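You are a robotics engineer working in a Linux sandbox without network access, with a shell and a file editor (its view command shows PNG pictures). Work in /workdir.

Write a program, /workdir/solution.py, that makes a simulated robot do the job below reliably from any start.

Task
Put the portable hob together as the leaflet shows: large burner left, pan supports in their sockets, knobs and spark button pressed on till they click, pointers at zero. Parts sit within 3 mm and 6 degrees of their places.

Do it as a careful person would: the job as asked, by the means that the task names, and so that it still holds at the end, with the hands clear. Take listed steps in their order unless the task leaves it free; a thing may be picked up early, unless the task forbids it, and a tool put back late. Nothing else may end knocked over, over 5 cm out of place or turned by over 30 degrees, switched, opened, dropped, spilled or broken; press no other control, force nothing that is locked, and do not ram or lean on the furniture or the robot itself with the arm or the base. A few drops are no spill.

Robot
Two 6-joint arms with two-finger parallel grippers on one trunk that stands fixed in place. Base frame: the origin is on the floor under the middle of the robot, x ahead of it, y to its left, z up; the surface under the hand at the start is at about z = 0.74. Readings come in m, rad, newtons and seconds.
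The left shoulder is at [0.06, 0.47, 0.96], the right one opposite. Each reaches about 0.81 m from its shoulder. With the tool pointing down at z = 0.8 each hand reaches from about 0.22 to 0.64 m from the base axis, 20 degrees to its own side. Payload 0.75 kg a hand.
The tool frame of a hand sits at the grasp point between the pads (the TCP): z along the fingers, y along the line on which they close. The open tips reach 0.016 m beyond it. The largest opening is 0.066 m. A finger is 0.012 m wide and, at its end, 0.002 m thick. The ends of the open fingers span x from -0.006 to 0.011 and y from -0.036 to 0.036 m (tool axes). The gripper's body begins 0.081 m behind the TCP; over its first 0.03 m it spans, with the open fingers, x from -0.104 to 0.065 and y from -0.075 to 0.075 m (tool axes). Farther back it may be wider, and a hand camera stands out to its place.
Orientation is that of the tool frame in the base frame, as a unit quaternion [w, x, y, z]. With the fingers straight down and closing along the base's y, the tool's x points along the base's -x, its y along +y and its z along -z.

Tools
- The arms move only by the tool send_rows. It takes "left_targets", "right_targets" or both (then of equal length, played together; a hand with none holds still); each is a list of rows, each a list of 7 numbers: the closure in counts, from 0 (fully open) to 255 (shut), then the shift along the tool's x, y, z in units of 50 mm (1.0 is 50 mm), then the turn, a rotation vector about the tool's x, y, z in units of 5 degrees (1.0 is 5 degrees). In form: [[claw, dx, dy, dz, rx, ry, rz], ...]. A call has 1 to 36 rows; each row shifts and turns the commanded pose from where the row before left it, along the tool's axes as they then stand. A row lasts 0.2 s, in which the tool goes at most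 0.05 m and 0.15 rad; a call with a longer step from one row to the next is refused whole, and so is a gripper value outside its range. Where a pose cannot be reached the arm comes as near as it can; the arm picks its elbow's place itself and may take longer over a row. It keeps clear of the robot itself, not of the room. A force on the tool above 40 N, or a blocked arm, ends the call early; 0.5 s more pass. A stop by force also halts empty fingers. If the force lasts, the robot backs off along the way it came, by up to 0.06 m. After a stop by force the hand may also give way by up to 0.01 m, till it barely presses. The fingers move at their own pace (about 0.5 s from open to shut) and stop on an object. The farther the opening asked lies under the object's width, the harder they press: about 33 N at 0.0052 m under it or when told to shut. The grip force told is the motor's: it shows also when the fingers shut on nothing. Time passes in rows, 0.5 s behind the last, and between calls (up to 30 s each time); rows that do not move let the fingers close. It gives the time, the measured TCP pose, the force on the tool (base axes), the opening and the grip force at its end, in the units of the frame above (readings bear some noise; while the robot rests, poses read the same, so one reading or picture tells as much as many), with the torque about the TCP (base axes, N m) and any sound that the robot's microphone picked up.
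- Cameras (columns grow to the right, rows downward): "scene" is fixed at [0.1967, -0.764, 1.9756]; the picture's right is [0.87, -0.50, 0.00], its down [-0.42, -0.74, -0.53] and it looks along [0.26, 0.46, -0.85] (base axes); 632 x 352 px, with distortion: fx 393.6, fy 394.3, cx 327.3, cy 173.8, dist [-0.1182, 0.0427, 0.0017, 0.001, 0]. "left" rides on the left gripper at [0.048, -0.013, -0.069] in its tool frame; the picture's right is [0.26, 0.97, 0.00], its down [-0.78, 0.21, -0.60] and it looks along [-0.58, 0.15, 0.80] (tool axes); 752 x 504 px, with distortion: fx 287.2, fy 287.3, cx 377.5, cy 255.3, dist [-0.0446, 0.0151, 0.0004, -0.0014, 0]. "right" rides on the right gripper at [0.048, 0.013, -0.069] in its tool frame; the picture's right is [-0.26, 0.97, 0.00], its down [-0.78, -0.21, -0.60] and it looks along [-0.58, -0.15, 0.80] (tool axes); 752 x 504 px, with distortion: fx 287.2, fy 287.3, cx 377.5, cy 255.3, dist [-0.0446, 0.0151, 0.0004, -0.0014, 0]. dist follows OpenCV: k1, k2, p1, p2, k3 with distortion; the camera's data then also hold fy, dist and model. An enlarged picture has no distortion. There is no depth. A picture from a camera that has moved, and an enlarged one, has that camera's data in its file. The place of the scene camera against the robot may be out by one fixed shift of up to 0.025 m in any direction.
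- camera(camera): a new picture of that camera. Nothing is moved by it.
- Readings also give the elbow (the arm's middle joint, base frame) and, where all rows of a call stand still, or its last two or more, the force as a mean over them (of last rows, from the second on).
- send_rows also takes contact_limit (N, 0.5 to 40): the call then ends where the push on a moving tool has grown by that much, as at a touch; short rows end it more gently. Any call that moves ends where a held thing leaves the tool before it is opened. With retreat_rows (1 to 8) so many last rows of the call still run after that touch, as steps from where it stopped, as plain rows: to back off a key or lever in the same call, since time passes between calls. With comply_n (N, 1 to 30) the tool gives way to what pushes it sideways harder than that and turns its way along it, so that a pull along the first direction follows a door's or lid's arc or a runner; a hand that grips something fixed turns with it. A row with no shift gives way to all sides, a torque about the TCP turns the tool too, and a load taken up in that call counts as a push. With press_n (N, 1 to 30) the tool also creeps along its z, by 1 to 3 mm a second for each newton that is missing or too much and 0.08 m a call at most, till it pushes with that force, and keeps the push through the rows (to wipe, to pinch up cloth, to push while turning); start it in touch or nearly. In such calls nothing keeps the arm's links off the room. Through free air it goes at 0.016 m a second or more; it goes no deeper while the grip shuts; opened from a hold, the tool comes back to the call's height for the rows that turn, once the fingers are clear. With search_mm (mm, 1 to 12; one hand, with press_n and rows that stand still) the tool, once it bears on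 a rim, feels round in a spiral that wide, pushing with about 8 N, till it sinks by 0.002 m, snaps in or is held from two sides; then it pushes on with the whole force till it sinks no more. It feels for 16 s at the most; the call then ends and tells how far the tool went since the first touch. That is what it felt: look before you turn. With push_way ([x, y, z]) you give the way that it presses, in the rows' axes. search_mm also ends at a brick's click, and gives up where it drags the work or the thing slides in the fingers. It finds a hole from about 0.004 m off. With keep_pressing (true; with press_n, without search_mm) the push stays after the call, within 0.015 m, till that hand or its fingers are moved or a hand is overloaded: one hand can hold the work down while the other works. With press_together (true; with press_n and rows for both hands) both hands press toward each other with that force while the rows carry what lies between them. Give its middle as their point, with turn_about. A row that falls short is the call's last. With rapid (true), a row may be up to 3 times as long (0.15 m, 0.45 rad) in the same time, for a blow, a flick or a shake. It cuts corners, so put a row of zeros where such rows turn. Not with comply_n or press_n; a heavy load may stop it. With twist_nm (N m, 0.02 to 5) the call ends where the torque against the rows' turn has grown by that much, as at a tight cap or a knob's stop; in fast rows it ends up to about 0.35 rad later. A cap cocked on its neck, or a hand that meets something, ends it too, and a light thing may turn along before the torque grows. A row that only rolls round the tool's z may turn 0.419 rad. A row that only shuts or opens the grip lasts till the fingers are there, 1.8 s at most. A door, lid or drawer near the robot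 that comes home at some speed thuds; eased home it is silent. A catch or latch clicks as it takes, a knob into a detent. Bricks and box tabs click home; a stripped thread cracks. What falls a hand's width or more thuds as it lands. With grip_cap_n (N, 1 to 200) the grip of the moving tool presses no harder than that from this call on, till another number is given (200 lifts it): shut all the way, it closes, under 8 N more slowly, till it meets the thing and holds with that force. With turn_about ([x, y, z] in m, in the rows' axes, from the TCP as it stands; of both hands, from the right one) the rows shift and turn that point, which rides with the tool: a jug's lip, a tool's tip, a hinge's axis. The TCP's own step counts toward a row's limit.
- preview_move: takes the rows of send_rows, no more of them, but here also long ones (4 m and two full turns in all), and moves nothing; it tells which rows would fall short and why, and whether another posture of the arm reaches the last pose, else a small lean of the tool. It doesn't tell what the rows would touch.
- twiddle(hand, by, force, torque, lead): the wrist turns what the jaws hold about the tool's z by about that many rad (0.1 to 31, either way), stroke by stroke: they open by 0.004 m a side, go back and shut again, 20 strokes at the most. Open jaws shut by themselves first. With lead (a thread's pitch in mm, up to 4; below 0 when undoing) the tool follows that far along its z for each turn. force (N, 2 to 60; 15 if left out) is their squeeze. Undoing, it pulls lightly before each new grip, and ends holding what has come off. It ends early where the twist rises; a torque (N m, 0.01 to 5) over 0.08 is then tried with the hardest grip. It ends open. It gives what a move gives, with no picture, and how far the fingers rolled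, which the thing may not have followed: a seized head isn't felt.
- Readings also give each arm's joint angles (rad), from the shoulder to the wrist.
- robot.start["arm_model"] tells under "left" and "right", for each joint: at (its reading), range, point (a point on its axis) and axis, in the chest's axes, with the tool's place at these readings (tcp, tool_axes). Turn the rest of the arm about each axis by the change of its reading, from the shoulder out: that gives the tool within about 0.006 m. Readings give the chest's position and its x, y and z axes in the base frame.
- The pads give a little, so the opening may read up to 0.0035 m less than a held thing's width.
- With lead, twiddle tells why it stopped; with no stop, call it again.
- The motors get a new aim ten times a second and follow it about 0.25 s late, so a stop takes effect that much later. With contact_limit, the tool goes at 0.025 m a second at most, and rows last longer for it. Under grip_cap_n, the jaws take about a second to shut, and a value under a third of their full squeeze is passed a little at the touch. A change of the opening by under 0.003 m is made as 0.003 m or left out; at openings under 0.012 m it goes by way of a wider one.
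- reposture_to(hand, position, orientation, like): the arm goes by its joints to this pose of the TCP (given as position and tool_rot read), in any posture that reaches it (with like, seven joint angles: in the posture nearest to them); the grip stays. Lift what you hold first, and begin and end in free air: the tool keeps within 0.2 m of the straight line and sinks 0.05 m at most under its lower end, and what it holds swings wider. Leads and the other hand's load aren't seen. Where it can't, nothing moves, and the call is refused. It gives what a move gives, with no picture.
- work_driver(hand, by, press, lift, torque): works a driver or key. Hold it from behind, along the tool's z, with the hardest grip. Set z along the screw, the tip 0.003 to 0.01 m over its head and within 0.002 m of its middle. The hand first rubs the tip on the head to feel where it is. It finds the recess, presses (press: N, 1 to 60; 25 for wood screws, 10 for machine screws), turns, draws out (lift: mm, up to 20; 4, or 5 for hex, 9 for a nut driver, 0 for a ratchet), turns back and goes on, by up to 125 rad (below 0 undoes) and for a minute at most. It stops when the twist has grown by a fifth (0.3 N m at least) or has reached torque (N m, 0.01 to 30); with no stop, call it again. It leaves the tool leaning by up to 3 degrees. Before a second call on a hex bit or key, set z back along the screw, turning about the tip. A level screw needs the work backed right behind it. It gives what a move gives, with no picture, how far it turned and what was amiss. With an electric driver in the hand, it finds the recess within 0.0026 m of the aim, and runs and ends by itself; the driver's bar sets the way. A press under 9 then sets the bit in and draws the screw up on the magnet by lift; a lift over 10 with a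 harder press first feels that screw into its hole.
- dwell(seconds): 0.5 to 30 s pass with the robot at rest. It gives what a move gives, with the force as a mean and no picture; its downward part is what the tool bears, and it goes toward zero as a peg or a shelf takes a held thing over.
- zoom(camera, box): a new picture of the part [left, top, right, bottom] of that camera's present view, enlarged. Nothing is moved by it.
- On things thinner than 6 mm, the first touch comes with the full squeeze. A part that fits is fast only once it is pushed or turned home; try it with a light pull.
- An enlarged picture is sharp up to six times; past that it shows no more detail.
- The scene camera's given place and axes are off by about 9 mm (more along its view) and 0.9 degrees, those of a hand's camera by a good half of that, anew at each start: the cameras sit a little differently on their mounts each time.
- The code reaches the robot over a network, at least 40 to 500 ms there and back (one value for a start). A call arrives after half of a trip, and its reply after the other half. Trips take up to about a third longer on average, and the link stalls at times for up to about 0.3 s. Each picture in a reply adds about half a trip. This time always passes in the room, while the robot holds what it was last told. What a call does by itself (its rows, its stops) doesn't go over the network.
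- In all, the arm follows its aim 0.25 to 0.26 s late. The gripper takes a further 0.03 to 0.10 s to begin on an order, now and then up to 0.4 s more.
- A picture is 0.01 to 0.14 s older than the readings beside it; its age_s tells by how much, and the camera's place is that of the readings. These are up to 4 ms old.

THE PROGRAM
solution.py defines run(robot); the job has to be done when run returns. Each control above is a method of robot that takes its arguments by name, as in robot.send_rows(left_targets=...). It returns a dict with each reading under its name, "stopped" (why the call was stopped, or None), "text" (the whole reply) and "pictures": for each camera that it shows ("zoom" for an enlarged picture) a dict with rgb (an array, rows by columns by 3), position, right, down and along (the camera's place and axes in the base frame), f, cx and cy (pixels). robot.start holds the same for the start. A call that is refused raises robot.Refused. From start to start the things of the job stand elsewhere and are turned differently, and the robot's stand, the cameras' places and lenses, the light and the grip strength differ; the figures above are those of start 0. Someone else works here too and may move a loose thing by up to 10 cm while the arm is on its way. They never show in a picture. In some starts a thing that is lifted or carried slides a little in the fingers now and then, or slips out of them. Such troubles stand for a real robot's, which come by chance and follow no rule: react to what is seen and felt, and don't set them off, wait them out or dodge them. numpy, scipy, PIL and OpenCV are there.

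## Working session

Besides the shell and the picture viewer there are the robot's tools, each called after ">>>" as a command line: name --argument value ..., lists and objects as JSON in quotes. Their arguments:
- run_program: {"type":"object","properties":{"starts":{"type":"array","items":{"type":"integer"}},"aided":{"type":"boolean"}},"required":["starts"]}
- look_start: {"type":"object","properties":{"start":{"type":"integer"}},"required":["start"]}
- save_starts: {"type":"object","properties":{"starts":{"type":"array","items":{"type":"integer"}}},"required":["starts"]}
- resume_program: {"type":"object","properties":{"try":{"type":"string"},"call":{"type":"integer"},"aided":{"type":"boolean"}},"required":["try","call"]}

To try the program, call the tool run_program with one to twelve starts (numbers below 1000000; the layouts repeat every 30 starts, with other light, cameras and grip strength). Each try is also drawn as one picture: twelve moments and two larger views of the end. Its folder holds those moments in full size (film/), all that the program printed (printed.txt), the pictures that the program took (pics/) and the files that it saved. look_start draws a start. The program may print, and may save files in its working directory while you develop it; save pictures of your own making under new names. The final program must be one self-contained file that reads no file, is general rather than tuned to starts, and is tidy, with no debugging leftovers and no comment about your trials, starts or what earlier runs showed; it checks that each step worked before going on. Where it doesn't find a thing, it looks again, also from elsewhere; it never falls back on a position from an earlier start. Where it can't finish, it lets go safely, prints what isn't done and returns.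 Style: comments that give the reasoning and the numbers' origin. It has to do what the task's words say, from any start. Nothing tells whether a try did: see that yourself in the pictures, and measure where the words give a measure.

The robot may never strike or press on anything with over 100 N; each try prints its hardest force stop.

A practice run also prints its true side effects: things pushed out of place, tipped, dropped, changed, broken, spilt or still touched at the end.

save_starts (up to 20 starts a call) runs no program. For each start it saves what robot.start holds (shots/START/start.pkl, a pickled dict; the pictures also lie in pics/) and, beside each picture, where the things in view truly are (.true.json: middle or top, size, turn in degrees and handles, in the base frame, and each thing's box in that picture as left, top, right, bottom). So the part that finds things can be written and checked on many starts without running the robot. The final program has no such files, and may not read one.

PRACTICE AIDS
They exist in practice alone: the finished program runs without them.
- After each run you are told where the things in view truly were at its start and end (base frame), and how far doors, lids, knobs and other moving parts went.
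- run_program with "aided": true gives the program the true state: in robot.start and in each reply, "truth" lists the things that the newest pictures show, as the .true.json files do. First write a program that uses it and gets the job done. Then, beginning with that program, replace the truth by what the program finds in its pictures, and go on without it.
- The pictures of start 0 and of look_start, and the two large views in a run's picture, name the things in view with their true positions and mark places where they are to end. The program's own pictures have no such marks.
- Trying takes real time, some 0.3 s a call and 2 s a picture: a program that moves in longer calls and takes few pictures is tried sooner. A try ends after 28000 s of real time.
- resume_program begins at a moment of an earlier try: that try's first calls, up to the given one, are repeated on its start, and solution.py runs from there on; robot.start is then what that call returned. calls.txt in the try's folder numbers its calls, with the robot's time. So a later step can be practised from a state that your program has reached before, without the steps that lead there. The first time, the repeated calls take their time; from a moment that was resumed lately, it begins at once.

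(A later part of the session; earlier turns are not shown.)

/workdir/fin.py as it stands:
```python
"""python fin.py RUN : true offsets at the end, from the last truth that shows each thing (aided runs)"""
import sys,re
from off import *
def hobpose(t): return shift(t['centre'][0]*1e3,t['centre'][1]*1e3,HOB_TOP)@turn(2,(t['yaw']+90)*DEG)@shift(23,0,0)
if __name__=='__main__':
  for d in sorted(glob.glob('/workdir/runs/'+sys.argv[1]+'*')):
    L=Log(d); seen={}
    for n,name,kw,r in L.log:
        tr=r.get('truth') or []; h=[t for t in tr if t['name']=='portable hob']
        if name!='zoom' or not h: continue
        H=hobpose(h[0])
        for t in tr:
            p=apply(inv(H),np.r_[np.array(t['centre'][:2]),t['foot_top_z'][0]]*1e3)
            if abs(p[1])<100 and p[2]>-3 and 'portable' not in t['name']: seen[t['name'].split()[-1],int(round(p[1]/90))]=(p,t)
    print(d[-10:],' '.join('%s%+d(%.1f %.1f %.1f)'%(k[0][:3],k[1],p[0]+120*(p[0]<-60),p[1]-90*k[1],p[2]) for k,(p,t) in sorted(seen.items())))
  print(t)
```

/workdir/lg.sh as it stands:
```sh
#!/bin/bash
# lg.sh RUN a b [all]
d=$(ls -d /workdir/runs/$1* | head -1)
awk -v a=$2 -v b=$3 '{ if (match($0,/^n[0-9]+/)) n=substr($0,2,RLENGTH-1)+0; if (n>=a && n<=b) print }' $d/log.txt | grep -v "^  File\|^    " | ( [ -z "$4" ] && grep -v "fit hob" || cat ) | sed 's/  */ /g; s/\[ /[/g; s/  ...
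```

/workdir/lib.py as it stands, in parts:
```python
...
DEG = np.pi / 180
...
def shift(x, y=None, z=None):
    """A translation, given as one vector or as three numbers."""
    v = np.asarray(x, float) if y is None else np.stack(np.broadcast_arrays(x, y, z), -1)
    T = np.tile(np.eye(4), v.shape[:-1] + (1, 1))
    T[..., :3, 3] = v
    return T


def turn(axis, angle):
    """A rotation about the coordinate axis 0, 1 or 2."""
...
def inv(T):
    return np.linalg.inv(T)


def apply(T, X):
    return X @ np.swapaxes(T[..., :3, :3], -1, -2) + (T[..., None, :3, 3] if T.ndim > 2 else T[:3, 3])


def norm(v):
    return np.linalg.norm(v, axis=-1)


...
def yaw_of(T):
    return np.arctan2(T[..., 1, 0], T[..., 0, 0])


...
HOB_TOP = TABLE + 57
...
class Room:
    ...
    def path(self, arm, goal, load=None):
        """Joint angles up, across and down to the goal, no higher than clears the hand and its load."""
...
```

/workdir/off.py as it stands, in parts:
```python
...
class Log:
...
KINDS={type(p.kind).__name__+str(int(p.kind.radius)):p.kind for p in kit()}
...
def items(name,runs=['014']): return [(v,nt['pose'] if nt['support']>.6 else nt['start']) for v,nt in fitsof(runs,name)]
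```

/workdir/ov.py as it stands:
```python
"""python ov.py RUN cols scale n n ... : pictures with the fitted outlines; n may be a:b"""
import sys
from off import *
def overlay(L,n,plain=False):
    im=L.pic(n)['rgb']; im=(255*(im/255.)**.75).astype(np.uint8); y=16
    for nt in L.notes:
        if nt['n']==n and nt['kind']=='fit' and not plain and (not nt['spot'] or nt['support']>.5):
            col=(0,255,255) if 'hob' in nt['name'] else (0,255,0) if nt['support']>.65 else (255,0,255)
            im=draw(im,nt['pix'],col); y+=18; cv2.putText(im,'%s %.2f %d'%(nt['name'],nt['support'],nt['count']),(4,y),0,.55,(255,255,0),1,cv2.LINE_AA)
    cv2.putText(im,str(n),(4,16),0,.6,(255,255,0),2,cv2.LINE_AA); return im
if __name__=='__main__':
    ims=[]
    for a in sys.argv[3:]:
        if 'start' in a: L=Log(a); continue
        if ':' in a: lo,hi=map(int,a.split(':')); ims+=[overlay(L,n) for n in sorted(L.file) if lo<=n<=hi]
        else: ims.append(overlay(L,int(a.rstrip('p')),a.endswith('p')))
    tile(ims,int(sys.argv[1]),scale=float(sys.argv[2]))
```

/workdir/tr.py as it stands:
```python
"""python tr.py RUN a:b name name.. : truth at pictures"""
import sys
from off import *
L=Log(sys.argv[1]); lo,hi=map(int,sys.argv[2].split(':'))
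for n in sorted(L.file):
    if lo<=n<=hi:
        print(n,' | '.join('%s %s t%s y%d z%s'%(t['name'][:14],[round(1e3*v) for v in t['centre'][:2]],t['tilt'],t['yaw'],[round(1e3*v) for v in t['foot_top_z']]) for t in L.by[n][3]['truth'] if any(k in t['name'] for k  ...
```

```bash
cd /workdir && sed -i 's/shift(23,0,0)/shift(26,0,0)/' fin.py t.py && sed -i "s/t\['foot_top_z'\]\])/t.get('foot_top_z',[])])/" tr.py && python tr.py 016_start2 125:130 liner; ./lg.sh 016_start2 126 127;  python tr.py 016_start2 272:276 "large burner cap"; python tr.py 016_start5 162:168 liner;./lg.sh 016_start5 163 164; python tr.py 016_start5 437:441 knob; python tr.py 016_start6 105:109 liner; ./lg.sh 016_start6 106 107; python tr.py 016_start6 210:214 "large flame"; python tr.py 016_start7 212:226 "large flame"; ./lg.sh 016_start7 212 226; python ov.py 3 0.56 016_start5 459 474 528 016_start7 219 221 226
```

```text
127 drip liner [586, -198] t0 y-42 z[797, 811] | drip liner [568, 300] t0 y-87 z[748, 762]
129 drip liner [586, -198] t0 y-42 z[797, 811] | drip liner [568, 300] t0 y-87 z[748, 762]
n126 t317 mv l 1 by [265.6 -30.6 -243.8] err [0.9 0.8 -3.5] dq [0 11 -10 6 1 -2] F [-4 0 2] w 10.3
n127 t317 fit Liner57 sup 0.12 n 17 d [0.2 0. -0.] [-16.1 -17.6 -5.]
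left drip liner: it is not where it was expected
272 large burner c [585, -20] t5 y-143 z[848, 867]
274 large burner c [592, -18] t4 y-140 z[839, 857]
162 drip liner [587, -200] t0 y-50 z[797, 811] | drip liner [586, -20] t1 y-95 z[804, 820]
164 drip liner [587, -200] t0 y-50 z[797, 811] | drip liner [587, -19] t0 y-95 z[797, 811]
n163 t397 mv l 1 by [0.9 0.3 -9.4] err [0.5 1. 2.] dq [3 -4 0 1 6 -2] F [-4 4 4] w 2.5
n164 t397 held Liner57 sup 0.50 n 51 d [0.4 0. -0.2] [0.2 -0.1 1.7]
left drip liner: it is not where it was expected
437 hob knob [509, 167] t0 y-71 z[748, 775] | hob knob [467, -199] t1 y-90 z[819, 847]
439 hob knob [509, 167] t0 y-71 z[748, 775] | hob knob [466, -200] t1 y-90 z[802, 830]
107 drip liner [519, 263] t0 y-99 z[748, 762] | drip liner [582, -193] t0 y-79 z[797, 811]
109 drip liner [520, 262] t0 y-99 z[748, 762] | drip liner [582, -193] t0 y-79 z[797, 811]
n106 t262 mv l 1 by [155.6 -33.6 -237.] err [2.4 2. -0.4] dq [2 5 -13 7 3 -8] F [-6 -1 1] w 10.2
n107 t262 fit Liner57 sup 0.08 n 12 d [-0.3 -0. 0.] [17.7 -3.2 2.8]
left drip liner: it is not where it was expected
210 large flame ri [586, -14] t0 y-116 z[853, 869]
212 large flame ri [586, -14] t0 y-117 z[847, 863]
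212 large flame ri [538, -16] t1 y-105 z[851, 868]
214 large flame ri [541, -16] t1 y-105 z[841, 858]
216 large flame ri [543, -13] t1 y-105 z[840, 856]
218 large flame ri [544, -14] t1 y-105 z[825, 841]
221 large flame ri [544, -14] t0 y-105 z[825, 841]
223 large flame ri [544, -14] t0 y-105 z[825, 841]
225 large flame ri [544, -14] t0 y-105 z[825, 841]
226 large flame ri [544, -14] t0 y-105 z[825, 841]
n212 t482 held Ring29 sup 0.65 n 99 d [0. -0. 0.] [1.1 -0.8 -0.3]
n212 t482 held vs seat [-0.6 0.6 0.1 -4.2 -1.4 25.7]
n213 t484 mv r 1 by [4.3 0.4 -5.7] err [-2.4 -0.1 -4.2] dq [2 8 -6 -1 12 -1] F [-10 -8 0] w 56.4
n214 t484 held Ring29 sup 0.70 n 105 d [-0.1 -0. -0.] [-0.2 0.2 0.6]
n214 t484 held vs seat [-0.7 0.3 0.2 -1.1 -1.4 15.2]
n215 t486 mv r 1 by [1.3 1. -3.2] err [1.1 1.2 2.2] dq [-1 2 -8 6 1 -3] F [-2 -1 -3] w 56.4
n216 t486 held Ring29 sup 0.58 n 90 d [-0. -0. -0.] [0.4 -0.1 -0.5]
n216 t486 held vs seat [0.4 0.1 0. -0.3 2. 14.6]
n217 t490 mv r 2 by [-0.2 -1.9 -16.6] err [1.2 1. 1.3] dq [-2 2 -5 7 -2 -11] F [1 1 5] w 56.4
n218 t490 held Ring29 sup 0.61 n 92 d [0. -0. 0.] [-0.1 -0.2 0.1]
n218 t490 held vs seat [0.5 -0.1 0.3 1.1 1.4 -0.3]
n219 t493 opening (66.0,) 66.0 0.1
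n220 t495 mv r 1 by [0. 0. 31.] err [1. 1.6 5.3] dq [0 0 -16 2 10 2] F [11 8 -1] w 66.0
n221 t495 fit Ring29 sup 0.47 n 56 d [1.6 -0.2 0.] [0. 1.6 4.6]
large flame ring: it is not where it was expected
n222 t498 mv r 1 by [-47.1 -69. 139.9] err [-0.5 2.2 3.] dq [4 -1 -6 -1 -1 4] F [8 6 1] w 66.0
n223 t498 stock []
n224 t502 mv r 1 by [-15.6 -18.2 2.8] err [0. 0.4 -1.4] dq [-1 3 -1 5 0 -1] F [-4 -3 -1] w 66.0
n225 t502 stock [('large flame ring', [549.0, -24.0, 828.0], 0)]
n226 t502 fit Ring29 sup 0.74 n 89 d [2. 1. -0.] [-0.7 0.2 1.5]
n226 t502 SEATED? large flame ring False [0.9 4.7 2.3]
n226 t502 ROUTE large flame ring right az 34 lean 28 top -> az 32 lean 28 top [0. 90. 28.]Traceback (most recent call last):
  File "/workdir/ov.py", line 16, in <module>
    else: ims.append(overlay(L,int(a.rstrip('p')),a.endswith('p')))
                     ~~~~~~~^^^^^^^^^^^^^^^^^^^^^^^^^^^^^^^^^^^^^^
  File "/workdir/ov.py", line 5, in overlay
    im=L.pic(n)['rgb']; im=(255*(im/255.)**.75).astype(np.uint8); y=16
       ~~~~~^^^
  File "/workdir/off.py", line 9, in pic
    p=dict(s.by[n][3]['pictures']['zoom']); p['rgb']=cv2.imread(s.file[n])[...,::-1].copy(); return p
           ~~~~~~~~~~~~~~~~~~~~~~^^^^^^^^
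KeyError: 'zoom'
```

View /workdir/v/m.png

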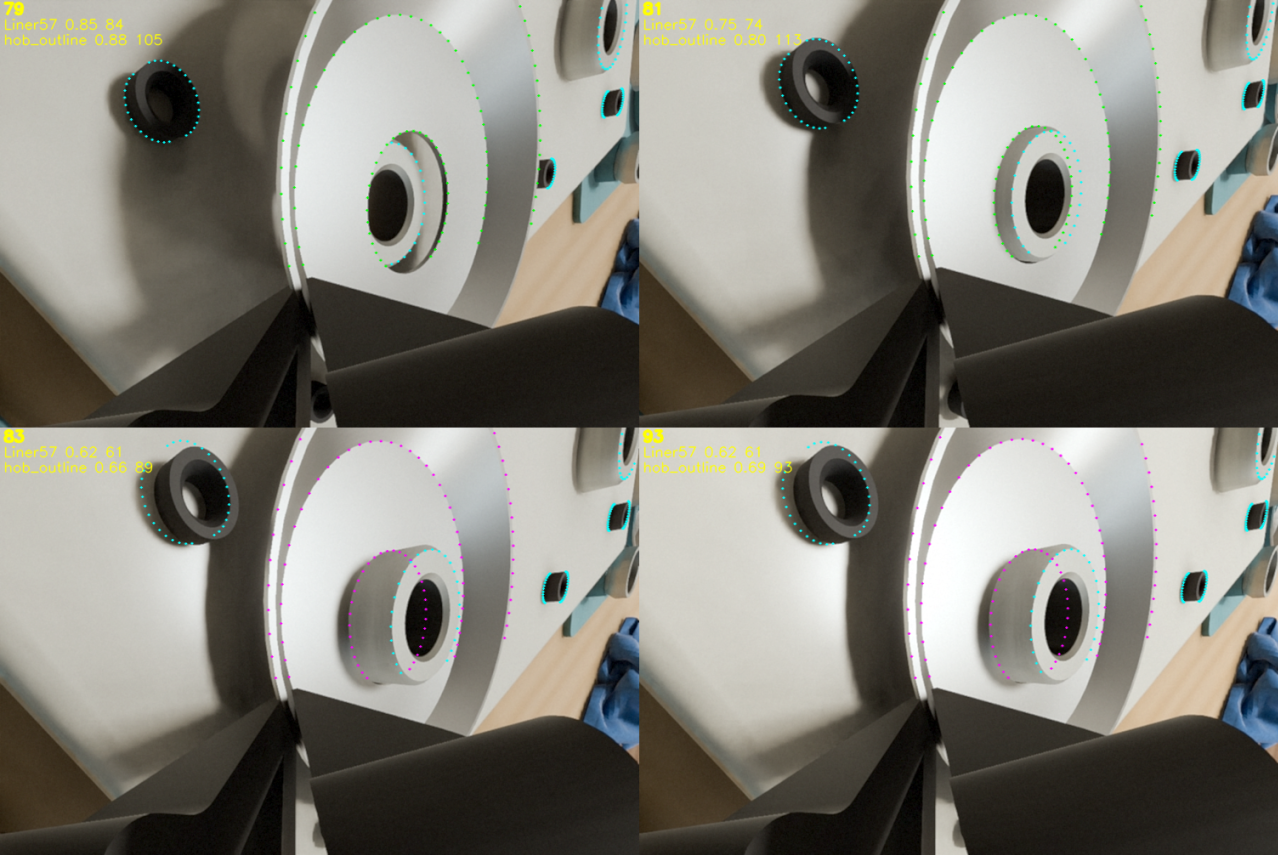

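```bash
cd /workdir && python ov.py 3 0.56 016_start5 459 528 164 439 016_start7 221 226 016_start6 212 016_start2 274 016_start1 366
```

```text
(no output)
```

View /workdir/v/m.png

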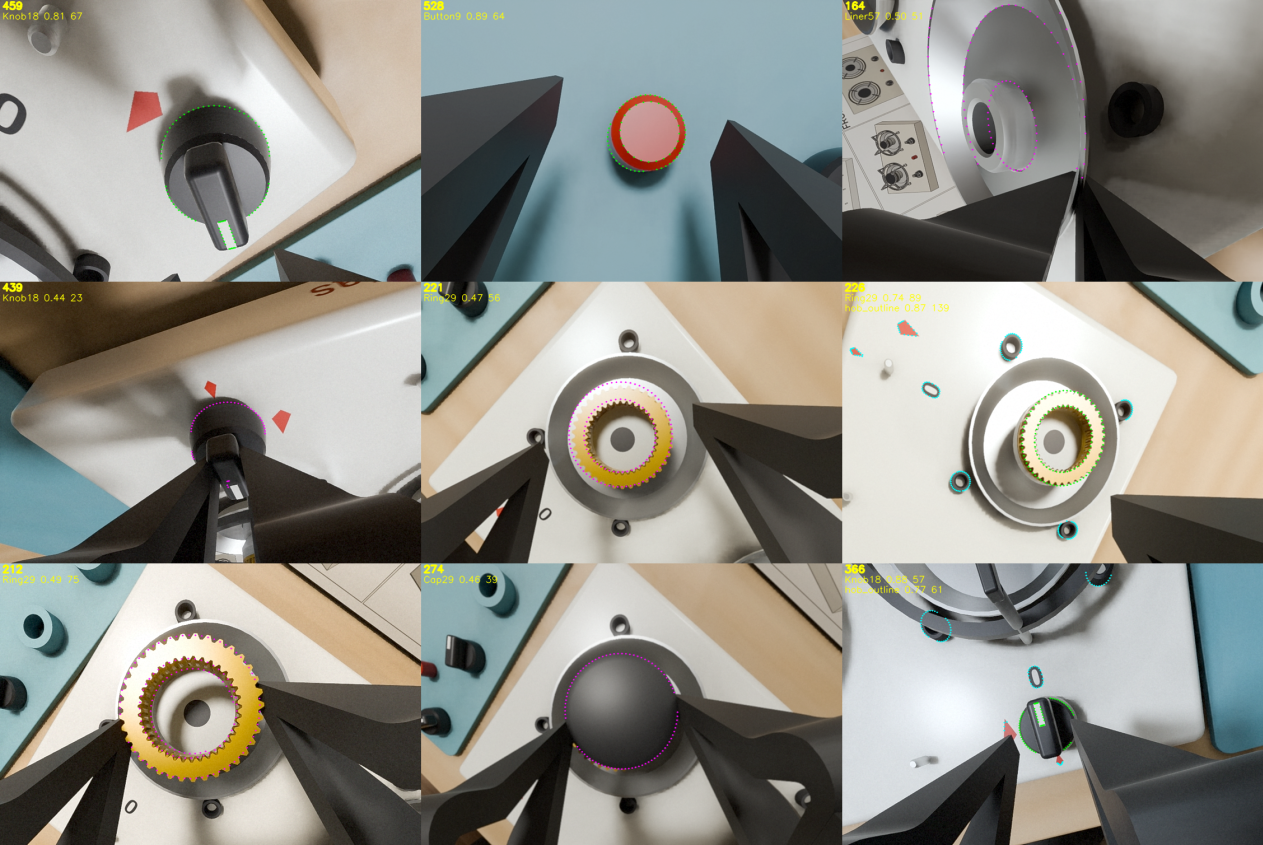

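```bash
cd /workdir && ./lg.sh 016_start2 258 320 | grep -v "^n.* fit" | cut -c1-130; python tr.py 016_start2 258:320 "large burner cap" | cut -c1-80; python ov.py 3 0.56 016_start2 262:274 297:305
```

```text
n258 t570 SEATED? small flame ring True [0.5 -0.2 1.9]
CHECKPOINT 258
n258 t570 ROUTE large burner cap right az 110 lean 31 top -> az 57 lean 31 top [0. 90. 38.5]
n260 t582 mv r 3 by [-105.8 -162.9 -77.4] err [2.1 -0.8 -4.1] dq [-2 17 -14 0 3 2] F [1 0 2] w 65.9
n262 t584 mv r 1 by [-2.1 1.6 -12.1] err [-0.3 -1.3 -2.1] dq [-4 7 -2 2 3 4] F [1 0 2] w 65.9
n264 t586 mv r 1 by [-0.3 1.6 -13.9] err [0.3 -1.2 -0.8] dq [-3 4 -3 -1 3 4] F [1 -1 1] w 65.9
n265 t588 opening (0,) 56.6 33.4
n266 t589 mv r 1 by [0. 0. 17.] err [-2. -0.1 -2.6] dq [0 6 0 -2 4 3] F [6 0 -4] w 56.6
n267 t594 mv r 3 by [102.9 341.5 104.] err [2.1 -0.9 -2.7] dq [-4 17 -25 3 13 6] F [1 1 2] w 56.6
n268 t594 held Cap29 sup 0.58 n 49 d [-3.9 -0.1 -1.5] [1.2 -0.1 -2.3]
n268 t594 held vs seat [1. -3.7 -1.2 2.3 1. 31.5]
n269 t597 mv r 1 by [-2. 1.1 -11.5] err [0.2 -0.4 -4.9] dq [-2 12 -8 3 3 1] F [-11 -7 0] w 56.6
n270 t597 held Cap29 sup 0.73 n 61 d [0.1 0. 0.1] [-1.7 -0.2 1.5]
n270 t597 held vs seat [-0.4 0.3 -0.2 1.8 -0.7 12.7]
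n271 t599 mv r 1 by [-0.6 1.9 -0.7] err [1.7 -1.4 3.9] dq [-4 4 -20 1 17 3] F [5 4 -1] w 56.6
n272 t599 held Cap29 sup 0.66 n 57 d [-1.1 6.7 -0.5] [1.4 -0.3 -1.8]
n272 t599 held vs seat [6.7 1.4 -0.8 1.6 1.4 18.4]
n273 t603 mv r 2 by [-2.1 0.6 -20.3] err [7.7 -1.2 9.3] dq [-10 39 -101 2 39 4] F [4 3 6] w 56.6
n274 t603 held Cap29 sup 0.46 n 39 d [0.1 -0. 0.] [-0.9 0. 2.3]
large burner cap: it is not where it was expected
n275 t606 mv r 1 by [-2.9 -2.1 8.3] err [-0.5 -0.6 -2.7] dq [-1 8 -9 2 7 0] F [-2 0 -4] w 56.6
n276 t611 mv r 3 by [-103.7 -338.1 -79.5] err [-2.2 -3.1 -4.7] dq [-9 10 4 5 0 -7] F [2 0 1] w 56.6
n277 t613 mv r 1 by [2.2 2.9 -12.5] err [1.1 -2.6 -0.9] dq [-7 6 -7 0 6 0] F [-6 -1 5] w 56.4
n278 t615 opening (66.0,) 65.9 0.2
n279 t617 mv r 1 by [0. 0. 29.5] err [0.9 0.9 -2.9] dq [1 12 -9 2 3 0] F [6 0 -4] w 65.9
n280 t620 mv r 2 by [-18.3 -5.3 184.5] err [1.9 -1.6 -1.7] dq [-5 8 -5 1 0 4] F [5 1 -1] w 65.9
n281 t620 stock [('large burner cap', [486.0, -353.0, 746.0], 0)]
n281 t620 SEATED? large burner cap False [357.5 -89.1 0.]
n281 t620 ROUTE large burner cap right az 165 lean 31 top -> az 57 lean 31 top [0. 90. 38.5]
n282 t627 mv r 2 by [17.5 7.4 -176.1] err [-1.3 -2.6 -6.1] dq [-7 12 3 3 -5 -1] F [1 0 2] w 65.9
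n284 t629 mv r 1 by [-0.1 2.5 -9.8] err [-1.6 -3.1 -3.5] dq [-7 14 -8 1 12 0] F [-3 -1 2] w 65.9
n286 t631 mv r 1 by [1.6 3.1 -0.3] err [-0. -1.5 -1.2] dq [-5 8 -7 3 8 1] F [4 0 -1] w 65.9
n287 t633 mv r 1 by [0. 1.5 -10.3] err [0.1 0.7 -0.1] dq [0 3 -5 3 4 2] F [-3 0 2] w 65.9
n288 t634 opening (0,) 56.6 32.8
n289 t636 mv r 1 by [0. 0. 17.] err [0.4 0.5 -3.9] dq [0 14 -11 2 3 0] F [10 1 -4] w 56.6
 call 290 send_rows stopped in row 6 (right hand): the held thing left the tool; the commanded pose is now the measured one []
large burner cap: stopped in row 6 (right hand): the held thing left the tool; the commanded pose is now the measured one
n292 t641 opening (66.0,) 65.9 0.1
n293 t643 mv r 1 by [0. 0. 29.5] err [-1.1 -0.2 -4.8] dq [0 8 5 0 -2 0] F [10 2 -1] w 65.9
n294 t647 mv r 1 by [-8.7 53.6 40.7] err [-0. -0.4 -1.3] dq [-2 6 -5 2 7 0] F [8 5 2] w 65.9
n295 t647 stock [('large burner cap', [491.0, -355.0, 746.0], 0)]
n295 t647 SEATED? large burner cap False [357.8 -89.7 0.]
n295 t647 ROUTE large burner cap right az 160 lean 31 top -> az 57 lean 31 top [0. 90. 38.5]
n296 t654 mv r 2 by [14.5 -55.3 -174.5] err [-1.8 0.1 -3.] dq [2 6 2 -3 0 1] F [0 0 2] w 65.9
n298 t655 mv r 1 by [-0. 0.4 -12.3] err [-1.1 0.1 -3.1] dq [1 8 -2 0 1 -1] F [3 0 1] w 65.9
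n300 t658 mv r 1 by [1.1 -0. -12.2] err [0.9 -0.6 1.3] dq [-1 -3 1 0 -1 1] F [-2 -1 2] w 65.9
n301 t659 opening (0,) 56.6 33.7
n302 t661 mv r 1 by [0. 0. 17.] err [-1.9 0.6 -3.7] dq [2 8 1 0 -1 0] F [10 1 -4] w 56.6
n303 t668 mv r 3 by [94.9 344.6 104.6] err [-0.8 1.3 7.7] dq [2 -13 4 0 1 -5] F [7 7 0] w 56.6
n304 t668 held Cap29 sup 0.74 n 59 d [-0. 0. -0.] [-0.6 -0.2 0.2]
n304 t668 held vs seat [0.5 0.4 0.2 -0.5 -0.7 39.3]
n305 t670 mv r 1 by [0.7 -0.6 -19.3] err [-2.1 -0.7 -7.9] dq [2 3 17 -2 -9 0] F [2 1 2] w 56.6
n306 t670 held Cap29 sup 0.70 n 56 d [0. -0. 0.] [-0.1 -0. 0.1]
n306 t670 held vs seat [-0.5 -0.6 0.1 1.6 -1.5 11.2]
n307 t673 mv r 1 by [1.8 1.2 0.8] err [-2.5 -1.8 -5.4] dq [0 4 4 -1 9 0] F [2 1 -3] w 56.6
n308 t673 held Cap29 sup 0.74 n 59 d [0. 0. 0.] [0. 0. -0.1]
n308 t673 held vs seat [-0.6 -0.7 0.1 2.2 -2.2 7.7]
n309 t676 mv r 2 by [2.5 1.6 -9.7] err [3.4 1.8 5.6] dq [-2 6 -26 3 6 2] F [4 2 7] w 56.6
n310 t676 held Cap29 sup 0.75 n 61 d [0. 0. 0.] [0.2 -0. 0.2]
n310 t676 held vs seat [0.3 0.6 -0.1 -3.4 2.2 2.9]
n311 t680 mv r 1 by [0. 0. 26.1] err [-0. 0.6 1.2] dq [0 -5 7 4 -8 -4] F [13 10 -2] w 56.6
n312 t680 held Cap29 sup 0.93 n 75 d [0. 0. 0.] [0.1 0.1 -0.2]
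n312 t680 held vs seat [1.6 2.2 -0. -3.7 2.4 30.9]
n313 t682 mv r 1 by [-2.9 -2.8 -10.8] err [0.7 -0.1 -0.] dq [-2 -3 9 6 -10 -5] F [-10 -8 -2] w 56.6
n314 t682 held Cap29 sup 0.52 n 46 d [-6.6 11.3 -2.6] [1.8 -1.2 -3.9]
n314 t682 held vs seat [10.3 8.5 -1.1 -1.4 0.9 24.3]
n315 t685 mv r 1 by [-1. -1.3 -12.3] err [1.2 -0.9 1.6] dq [-2 -43 85 4 -53 -16] F [-6 -3 0] w 56.6
n316 t685 held Cap29 sup 0.73 n 59 d [4.7 -10.6 1.2] [-2.7 0.6 3.6]
n316 t685 held vs seat [-2.4 -0.8 -0.3 2.6 0.1 8.8]
n317 t689 mv r 2 by [0.1 2.5 -10.8] err [2.2 -0.3 2.3] dq [-3 -9 14 4 -18 -4] F [6 4 9] w 56.6
n318 t689 held Cap29 sup 0.67 n 54 d [0. -0. 0.] [-0.3 0.2 -0.1]
n318 t689 held vs seat [0.3 0.5 -0. -0.7 2.8 -0.3]
n319 t692 mv r 1 by [0. 0. 29.3] err [-2.4 0.2 -1.6] dq [2 -8 21 3 -9 -5] F [13 10 -2] w 56.6
n320 t692 held Cap29 sup 0.75 n 61 d [0. -0. 0.] [0.3 -0.1 -0.3]
n320 t692 held vs seat [1.4 1.8 0. -0. 0.9 28.4]
258 large burner c [479, -358] t0 y-90 z[748, 761]
261 large burner c [479, -358] t0 y-90 z[748, 761]
263 large burner c [479, -358] t0 y-90 z[748, 761]
268 large burner c [585, -20] t1 y-144 z[864, 878]
270 large burner c [584, -20] t5 y-143 z[845, 864]
272 large burner c [585, -20] t5 y-143 z[848, 867]
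274 large burner c [592, -18] t4 y-140 z[839, 857]
281 large burner c [480, -360] t0 y-87 z[748, 761]
283 large burner c [480, -360] t0 y-87 z[748, 761]
285 large burner c [480, -360] t0 y-87 z[748, 761]
295 large burner c [485, -362] t0 y-89 z[748, 761]
297 large burner c [485, -362] t0 y-89 z[748, 761]
299 large burner c [485, -362] t0 y-89 z[748, 761]
304 large burner c [583, -18] t1 y168 z[874, 888]
306 large burner c [581, -20] t1 y168 z[846, 860]
308 large burner c [581, -20] t1 y168 z[843, 857]
310 large burner c [586, -16] t3 y168 z[837, 853]
312 large burner c [586, -16] t4 y168 z[863, 882]
314 large burner c [584, -18] t2 y168 z[854, 869]
316 large burner c [583, -21] t4 y167 z[842, 859]
318 large burner c [586, -18] t2 y167 z[834, 849]
320 large burner c [584, -19] t1 y168 z[863, 878]
```

View /workdir/v/m.png

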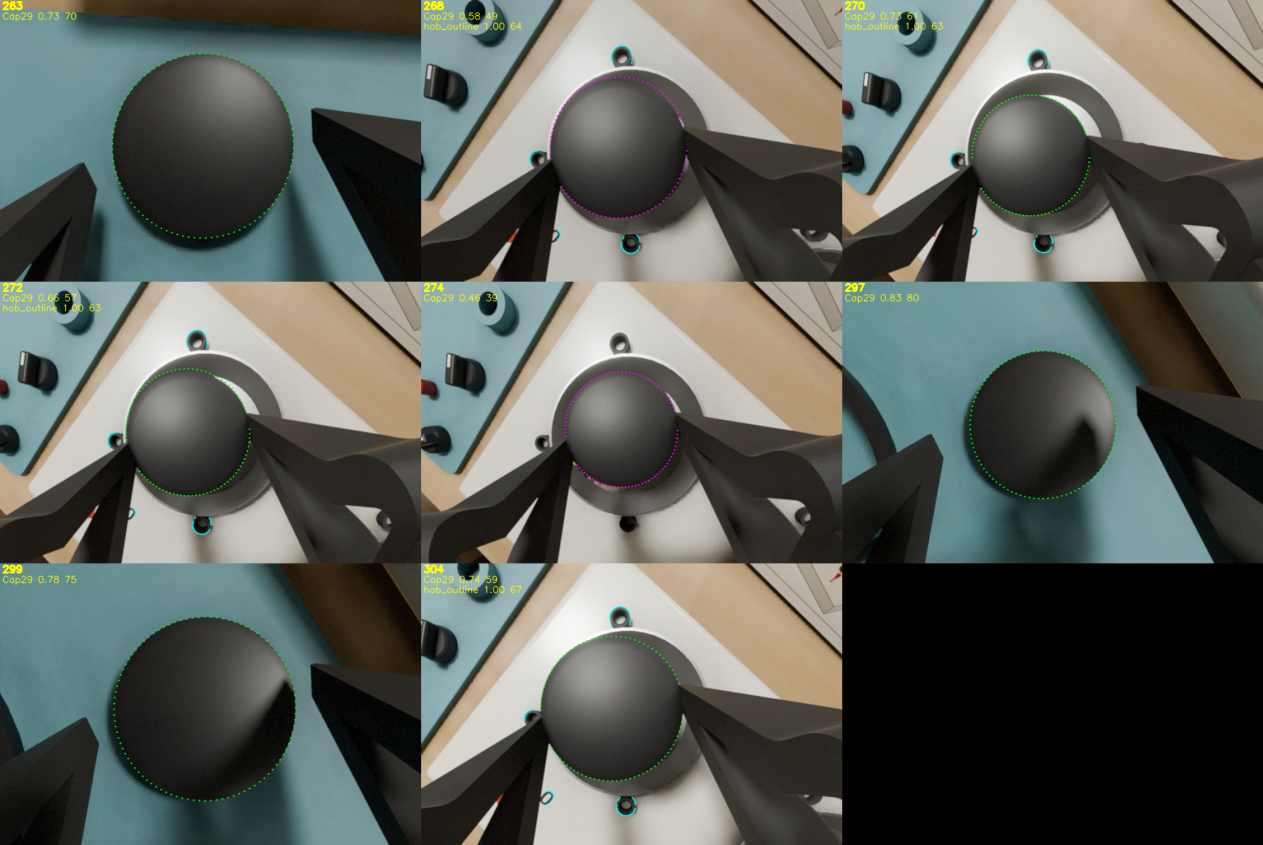

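```bash
cd /workdir && cat > ds.py <<'E'
"""dataset of placements from aided runs: sequences of held looks, with truth in the hob frame"""
import re
from off import *
NAMES={'Liner57':'drip liner','Head22':'small burner head','Head29':'large burner head','Ring29':'large flame ring','Ring22':'small flame ring','Cap29':'large burner cap','Cap22':'small burner cap','Support71':'pan support','Knob18':'hob knob','Button9':'spark button'}
BYNAME={v:k for k,v in NAMES.items()}
def tpos(t,k): 
    z=t['centre'][2]*1e3-KINDS[k].height/2-(0.5 if k=='Support71' else 0)
    if 'foot_top_z' in t: z=(z+np.mean(t['foot_top_z'])*1e3-KINDS[k].height/2)/2
    return np.r_[np.array(t['centre'][:2])*1e3,z]
def true_hobs(L):
    """n -> hob pose; refined by the seated parts"""
    raw={}; P={}
    for n,name,kw,r in L.log:
        tr=r.get('truth') or []; h=[t for t in tr if t['name']=='portable hob']
        if name!='zoom' or not h: continue
        key=(*h[0]['centre'][:2],h[0]['yaw']); raw[n]=key
        H=shift(key[0]*1e3,key[1]*1e3,HOB_TOP)@turn(2,(key[2]+90)*DEG)@shift(26,0,0)
        for t in tr:
            k=BYNAME.get(t['name'])
            if k and k[:4] in('Head','Ring','Knob','Butt','Line') and t['tilt']==0:
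                p=apply(inv(H),tpos(t,k)); s=np.array([-120*(p[0]<-60),90*round(p[1]/90),28*(k[:4]=='Ring')])
                if norm(p-s)<3.5 and abs(p[1])<100: P.setdefault(key,{})[k,s[1]]=(s,tpos(t,k))
    out={}
    for key in set(raw.values()):
        H=shift(key[0]*1e3,key[1]*1e3,HOB_TOP)@turn(2,(key[2]+90)*DEG)@shift(26,0,0); ps=list(P.get(key,{}).values())
        f=lambda x:np.concatenate([x/[.7,.7,.7*DEG]]+[(apply(H@shift(x[0],x[1],0)@turn(2,x[2]),s.astype(float))-p)[:2]/.7 for s,p in ps])
        x=least_squares(f,np.zeros(3)).x; out[key]=H@shift(x[0],x[1],0)@turn(2,x[2])
    return {n:out[k] for n,k in raw.items()}
def sequences(run):
    for d in sorted(glob.glob('/workdir/runs/'+run+'*')):
        L=Log(d); TH=true_hobs(L); goals=[]
        for l in open(d+'/log.txt'):
            if ' ROUTE ' in l: goals.append((int(l.split()[0][1:]),np.array([float(x) for x in l.split('[')[1].strip(']\n').split()])))
        looks={x['n']:x for x in L.notes if x['kind']=='look'}; seqs={}
        for x in L.notes:
            if x['kind']=='fit' and not x['spot'] and x['name'] in NAMES and goals and x['n']>goals[0][0]:
                g=[g for g in goals if g[0]<x['n']][-1]; s=seqs.setdefault(g[0],dict(L=L,tag=os.path.basename(d),kind=x['name'],goal=g[1],steps=[]))
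                if x['name']!=s['kind']: continue
                n=x['n']; lk=looks[n]; st=dict(n=n,held=bool(x.get('held')),start=x['start'],pose=x['pose'],grip=lk['grip'],hob=lk['hob'],support=x['support'],q=lk['q'],side=lk['side'])
                st['phase']='held' if st['held'] else 'after' if any(t['held'] for t in s['steps']) else 'pick'
                if n in TH:
                    F=lk['hob']@inv(TH[n]); things=[(BYNAME[t['name']],t) for t in L.by[n][3]['truth'] if t['name'] in BYNAME]
                    poses=[(k,F@shift(tpos(t,k))@turn(2,(t['yaw']+90)*DEG),t) for k,t in things]
                    mine=[p for p in poses if p[0]==s['kind'] and norm((p[1]-x['pose'])[:3,3])<25]
                    if mine:
                        st['true']=apply(inv(lk['hob']),mine[0][1][:3,3]); st['tilt']=mine[0][2]['tilt']; st['yaw']=yaw_of(inv(lk['hob'])@mine[0][1])
                        st['others']=[(p[1],p[0]) for p in poses if p is not mine[0]]
                s['steps'].append(st)
        yield from seqs.values()
E
cat > e7.py <<'E'
from ds import *
import sys
for s in sequences(sys.argv[1]):
    k=KINDS[s['kind']]; out=[]
    for st in s['steps']:
        if st['phase']!='pick' and 'true' in st:
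            e=st['true']-s['goal']
            if e[2]<k.entry+2.5: out.append('%s%.1f/%.0f%s'%('' if st['held'] else '| ',norm(e[:2]),e[2],'t%d'%st['tilt'] if st['tilt']>1 else ''))
    if out: print(s['tag'][-6:],s['steps'][0]['n'],s['kind'],s['steps'][0]['side'][0],s['goal'][1],'q2 %.2f'%s['steps'][-2]['q'][2],' '.join(out))
E
python e7.py 016 | sort -k3,3 -s | grep -v "start1 [456].. Knob" | cut -c6-130
```

```text
0 369 Button9 l 0.0 q2 0.59 0.8/5t4 1.0/2t5 | 0.6/1
2 431 Button9 l 0.0 q2 0.79 0.6/2t2 | 0.6/1
3 409 Button9 l 0.0 q2 1.05 0.6/10 1.5/9t5 1.5/10 1.5/9t4 0.9/4 | 0.6/1
4 375 Button9 l 0.0 q2 0.81 1.0/3 1.0/2 | 0.3/1
6 414 Button9 l 0.0 q2 0.79 0.5/7t5 0.5/2t5 | 0.5/1
7 395 Button9 l 0.0 q2 0.77 0.8/2 | 0.5/1
0 261 Cap22 r -90.0 q2 1.06 0.2/-0 | 0.8/-0
1 268 Cap22 r -90.0 q2 1.32 1.5/-0 | 1.4/-0
2 331 Cap22 r -90.0 q2 1.19 0.8/0 | 0.8/-0
3 261 Cap22 r -90.0 q2 1.06 0.7/-0 | 0.7/-0
4 273 Cap22 r -90.0 q2 1.22 1.4/-1 | 1.4/-0
5 326 Cap22 r -90.0 q2 1.14 1.2/-0 | 1.2/-0
6 278 Cap22 r -90.0 q2 1.19 0.6/-0 | 0.6/-0
7 286 Cap22 r -90.0 q2 1.23 0.8/0 | 0.8/-0
0 233 Cap29 r 90.0 q2 0.78 1.5/0 1.5/-1 | 1.5/-0
1 245 Cap29 r 90.0 q2 0.78 0.3/0 | 0.3/-0
2 261 Cap29 r 90.0 q2 0.53 8.6/6t4
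2 297 Cap29 r 90.0 q2 0.59 3.6/3t3 2.6/-0t2 0.7/0t2 | 0.7/-0
3 235 Cap29 r 90.0 q2 0.68 2.2/4 1.0/1 | 1.0/-0
4 255 Cap29 r 90.0 q2 0.70 0.9/-0 | 0.6/-0
5 307 Cap29 r 90.0 q2 0.60 1.8/6 1.1/0 | 1.4/-0
6 260 Cap29 r 90.0 q2 0.65 1.6/0 | 0.6/-0
7 267 Cap29 r 90.0 q2 0.95 0.3/-0 | 1.2/-0
0 128 Head22 l 90.0 q2 0.60 0.4/6 0.4/1 | 0.4/0
0 151 Head22 r -90.0 q2 1.40 1.2/6 0.8/1 | 0.8/0
1 115 Head22 l 90.0 q2 0.68 2.8/14 1.4/2t6 | 0.8/0
1 138 Head22 r -90.0 q2 1.47 0.3/9 0.3/1 | 0.3/0
2 157 Head22 l 90.0 q2 0.74 0.8/13 0.8/2t7 | 0.8/0
2 179 Head22 r -90.0 q2 1.41 0.6/7 1.4/1 | 1.4/0
3 131 Head22 l 90.0 q2 0.58 1.1/5 1.1/1 | 1.1/0
3 153 Head22 r -90.0 q2 1.37 0.7/8 1.0/1 | 0.7/0
4 152 Head22 l 90.0 q2 0.75 0.5/13 0.5/2t6 | 0.5/0
4 174 Head22 r -90.0 q2 1.41 0.7/9 0.6/1 | 0.6/0
5 195 Head22 l 90.0 q2 0.98 1.2/13 2.9/14t8 1.4/4 0.2/0 | 0.2/0
5 226 Head22 r -90.0 q2 1.44 1.1/8 1.1/1 | 1.1/0
6 139 Head22 l 90.0 q2 0.57 0.9/8 0.9/1 | 0.4/0
6 160 Head22 r -90.0 q2 1.38 0.5/8 0.5/1 | 0.9/0
7 140 Head22 l 90.0 q2 0.98 1.1/9 1.1/1 | 1.1/0
7 163 Head22 r -90.0 q2 1.48 0.6/8 0.8/0 | 0.8/0
0 172 Head29 l 90.0 q2 0.72 0.4/8 0.7/1 | 0.7/0
1 160 Head29 l 90.0 q2 0.81 1.2/6 0.8/1 | 0.8/0
2 202 Head29 l 90.0 q2 0.74 0.7/9 0.8/1 | 0.8/0
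3 176 Head29 l 90.0 q2 0.74 0.1/7 1.1/1 | 1.1/0
4 195 Head29 l 90.0 q2 0.73 0.6/8 0.5/1 | 0.5/0
5 247 Head29 l 90.0 q2 0.80 1.2/13 0.2/2t5 | 0.2/0
6 181 Head29 l 90.0 q2 0.75 0.9/8t3 0.4/1t3 | 0.4/0
7 184 Head29 l 90.0 q2 0.79 1.1/5 1.1/1 | 1.1/0
0 322 Knob18 l 145.0 q2 0.64 0.4/3 2.5/0 | 2.5/0
0 343 Knob18 r -90.0 q2 1.78 0.9/8 0.8/2 | 0.9/0
0 393 Knob18 l 90.0 q2 0.66 0.6/2t2 | 0.6/0
1 325 Knob18 l 145.0 q2 0.81 1.3/2 | 1.3/0
1 345 Knob18 r -90.0 q2 1.80 0.8/4t4 1.1/2t5 | 0.2/0
1 368 Knob18 r -90.0 q2 1.62 1.1/4 | 0.4/0
1 390 Knob18 r -90.0 q2 1.59 1.2/5 1.0/2 | 0.2/0
2 387 Knob18 l 145.0 q2 0.52 1.6/3 | 1.0/0
2 407 Knob18 r -90.0 q2 1.76 0.7/3t3 1.0/1t4 | 0.3/0
2 452 Knob18 l 90.0 q2 0.55 1.2/2 | 0.5/0
3 317 Knob18 l 45.0 q2 0.73 1.1/6 1.9/3 | 1.9/0
3 339 Knob18 r -90.0 q2 1.40 1.1/3 0.6/2 | 1.1/0
3 362 Knob18 r -90.0 q2 1.41 1.2/4 1.2/2 | 0.6/0
3 385 Knob18 r -90.0 q2 1.42 0.7/4 0.8/2 | 0.7/0
3 449 Knob18 l 90.0 q2 0.63 1.2/3 | 0.5/0
4 331 Knob18 l 145.0 q2 0.70 2.1/2 | 2.1/0
4 351 Knob18 r -90.0 q2 1.79 0.3/4t2 0.3/2t2 | 0.3/0
4 397 Knob18 l 90.0 q2 0.68 0.9/2 0.9/2 | 0.9/0
5 402 Knob18 l 145.0 q2 0.61 1.1/6 2.1/2 | 2.1/0
5 423 Knob18 r -90.0 q2 1.75 0.8/4 | 234.1/-1
5 504 Knob18 r -90.0 q2 1.74 0.8/3 1.1/2 | 0.3/0
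6 360 Knob18 l 45.0 q2 0.85 0.8/3 3.0/0 2.7/1 | 2.7/0
6 390 Knob18 r -90.0 q2 1.40 0.5/5 0.9/2 | 0.5/0
6 437 Knob18 l 90.0 q2 0.70 0.5/3 | 0.5/0
7 350 Knob18 l 145.0 q2 0.88 0.4/5 0.4/1 | 0.4/0
7 372 Knob18 r -90.0 q2 1.80 0.7/3t5 0.7/1t5 | 0.6/0
7 415 Knob18 l 90.0 q2 0.71 1.7/11 0.7/2 | 0.3/0
0 46 Liner57 l 90.0 q2 1.04 1.0/14 1.3/7 1.0/0 | 1.0/0
0 75 Liner57 r -90.0 q2 1.35 0.8/10 0.8/0 0.9/7 1.2/0 | 1.2/0
0 107 Liner57 l 90.0 q2 1.03 1.0/7 1.0/0 | 1.0/0
1 44 Liner57 l 90.0 q2 1.11 1.2/10 1.2/0 | 1.2/0
1 65 Liner57 r -90.0 q2 1.52 1.3/14t2 0.3/8 0.3/0 | 0.3/0
1 94 Liner57 l 90.0 q2 1.11 0.8/8 0.8/0 | 0.8/0
2 65 Liner57 l 90.0 q2 1.01 0.6/5 0.8/0 | 0.8/0
2 86 Liner57 r -90.0 q2 1.32 0.8/5 0.6/0 0.6/8 0.6/0 0.6/9 0.6/0 | 0.6/0
2 135 Liner57 l 90.0 q2 1.04 0.8/9 0.7/0 | 0.8/0
3 43 Liner57 l 90.0 q2 1.05 1.1/9 1.1/0 | 1.1/0
3 65 Liner57 r -90.0 q2 1.34 1.0/14 0.4/9 0.9/0 | 0.9/0
3 94 Liner57 l 90.0 q2 1.06 2.1/15t2 2.1/15t2 1.1/9 1.1/0 | 1.1/0
4 70 Liner57 l 90.0 q2 1.07 1.9/16t2 0.9/8 0.5/1 | 0.5/0
4 99 Liner57 r -90.0 q2 1.40 0.8/8 0.6/0 0.9/8 0.8/0 | 0.6/0
4 131 Liner57 l 90.0 q2 1.04 0.5/7 1.5/0 | 1.5/0
5 46 Liner57 l 90.0 q2 1.09 0.9/11 0.2/0 | 0.2/0
5 67 Liner57 r -90.0 q2 1.41 1.7/15t2 1.7/9 1.1/0 0.3/8 1.1/0 1.3/5 1.1/0 | 1.1/0
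5 118 Liner57 r -90.0 q2 1.46 3.1/15t2 0.8/7 1.1/0 | 0.3/0
5 149 Liner57 l 90.0 q2 1.10 0.8/8 1.1/0
5 175 Liner57 l 90.0 q2 1.09 0.8/4 0.9/0 | 0.9/0
6 46 Liner57 l 90.0 q2 1.07 0.9/5 0.6/0 | 0.6/0
6 68 Liner57 r -90.0 q2 1.35 0.9/10 0.9/0 1.7/14t2 0.6/7 0.9/0 | 0.9/0
6 111 Liner57 l 90.0 q2 1.00 0.6/14t2 0.6/13 0.6/0 | 0.6/0
7 46 Liner57 l 90.0 q2 1.11 0.9/7 1.3/0 | 0.9/0
7 67 Liner57 r -90.0 q2 1.44 0.9/9 0.9/0 1.6/7 1.7/1 0.7/8 0.9/0 1.4/7 1.6/0 | 1.6/0
7 119 Liner57 l 90.0 q2 1.17 0.3/9 0.3/0 | 1.3/0
0 214 Ring22 r -90.0 q2 1.25 0.2/0 | 0.2/0
1 214 Ring22 r -90.0 q2 1.35 0.3/0 | 0.3/0
2 242 Ring22 r -90.0 q2 0.96 0.8/0 | 0.8/0
3 216 Ring22 r -90.0 q2 1.17 0.9/0 | 0.9/0
4 236 Ring22 r -90.0 q2 1.10 0.8/0 | 0.8/0
5 288 Ring22 r -90.0 q2 1.24 0.3/0 | 1.1/0
6 241 Ring22 r -90.0 q2 1.15 0.5/2 | 0.5/0
7 248 Ring22 r -90.0 q2 1.10 0.6/0 | 0.6/0
0 194 Ring29 r 90.0 q2 0.71 1.4/7 0.8/0 | 0.8/0
1 182 Ring29 r 90.0 q2 0.74 1.9/5 0.9/0 | 0.9/0
2 223 Ring29 r 90.0 q2 0.68 1.5/1 0.7/0 | 0.7/0
3 197 Ring29 r 90.0 q2 0.72 1.1/1 | 0.1/0
4 217 Ring29 r 90.0 q2 0.77 2.0/0 | 0.6/0
5 269 Ring29 r 90.0 q2 0.61 1.2/0 | 1.2/0
6 221 Ring29 r 90.0 q2 0.64 1.0/0 | 1.0/0
7 205 Ring29 r 90.0 q2 0.83 1.4/0 | 1.4/0 | 1.4/0
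7 229 Ring29 r 90.0 q2 0.95 1.4/0 | 1.4/0
0 280 Support71 r 90.0 q2 0.79 2.5/0 | 2.5/0
0 301 Support71 r -90.0 q2 1.05 0.1/0 | 0.1/0
1 287 Support71 r 90.0 q2 0.78 1.7/0 | 0.8/0
1 306 Support71 r -90.0 q2 1.35 1.1/0 | 1.1/0
2 350 Support71 r 90.0 q2 0.70 1.6/0 | 1.6/0
2 368 Support71 r -90.0 q2 1.49 1.6/0 | 1.6/0
3 280 Support71 r 90.0 q2 0.65 0.1/0 | 0.9/0
3 298 Support71 r -90.0 q2 1.45 1.0/0 | 0.7/0
4 292 Support71 r 90.0 q2 0.71 1.6/6 0.5/0 | 0.6/0
4 311 Support71 r -90.0 q2 1.12 0.7/0 | 0.7/0
5 345 Support71 r 90.0 q2 0.66 3.1/0 | 3.1/0
5 363 Support71 r 90.0 q2 0.68 2.4/0 | 2.4/0
5 382 Support71 r -90.0 q2 1.51 1.7/0 | 2.5/0
6 297 Support71 r 90.0 q2 0.44 0.6/0 | 0.6/0
6 315 Support71 r -90.0 q2 1.47 2.7/0 | 2.7/0
6 333 Support71 r -90.0 q2 1.46 1.8/0 2.3/0 | 2.3/0
7 304 Support71 r 90.0 q2 0.89 1.7/0 0.7/0 | 0.7/0
7 331 Support71 r -90.0 q2 1.27 0.6/0 | 0.6/0
```

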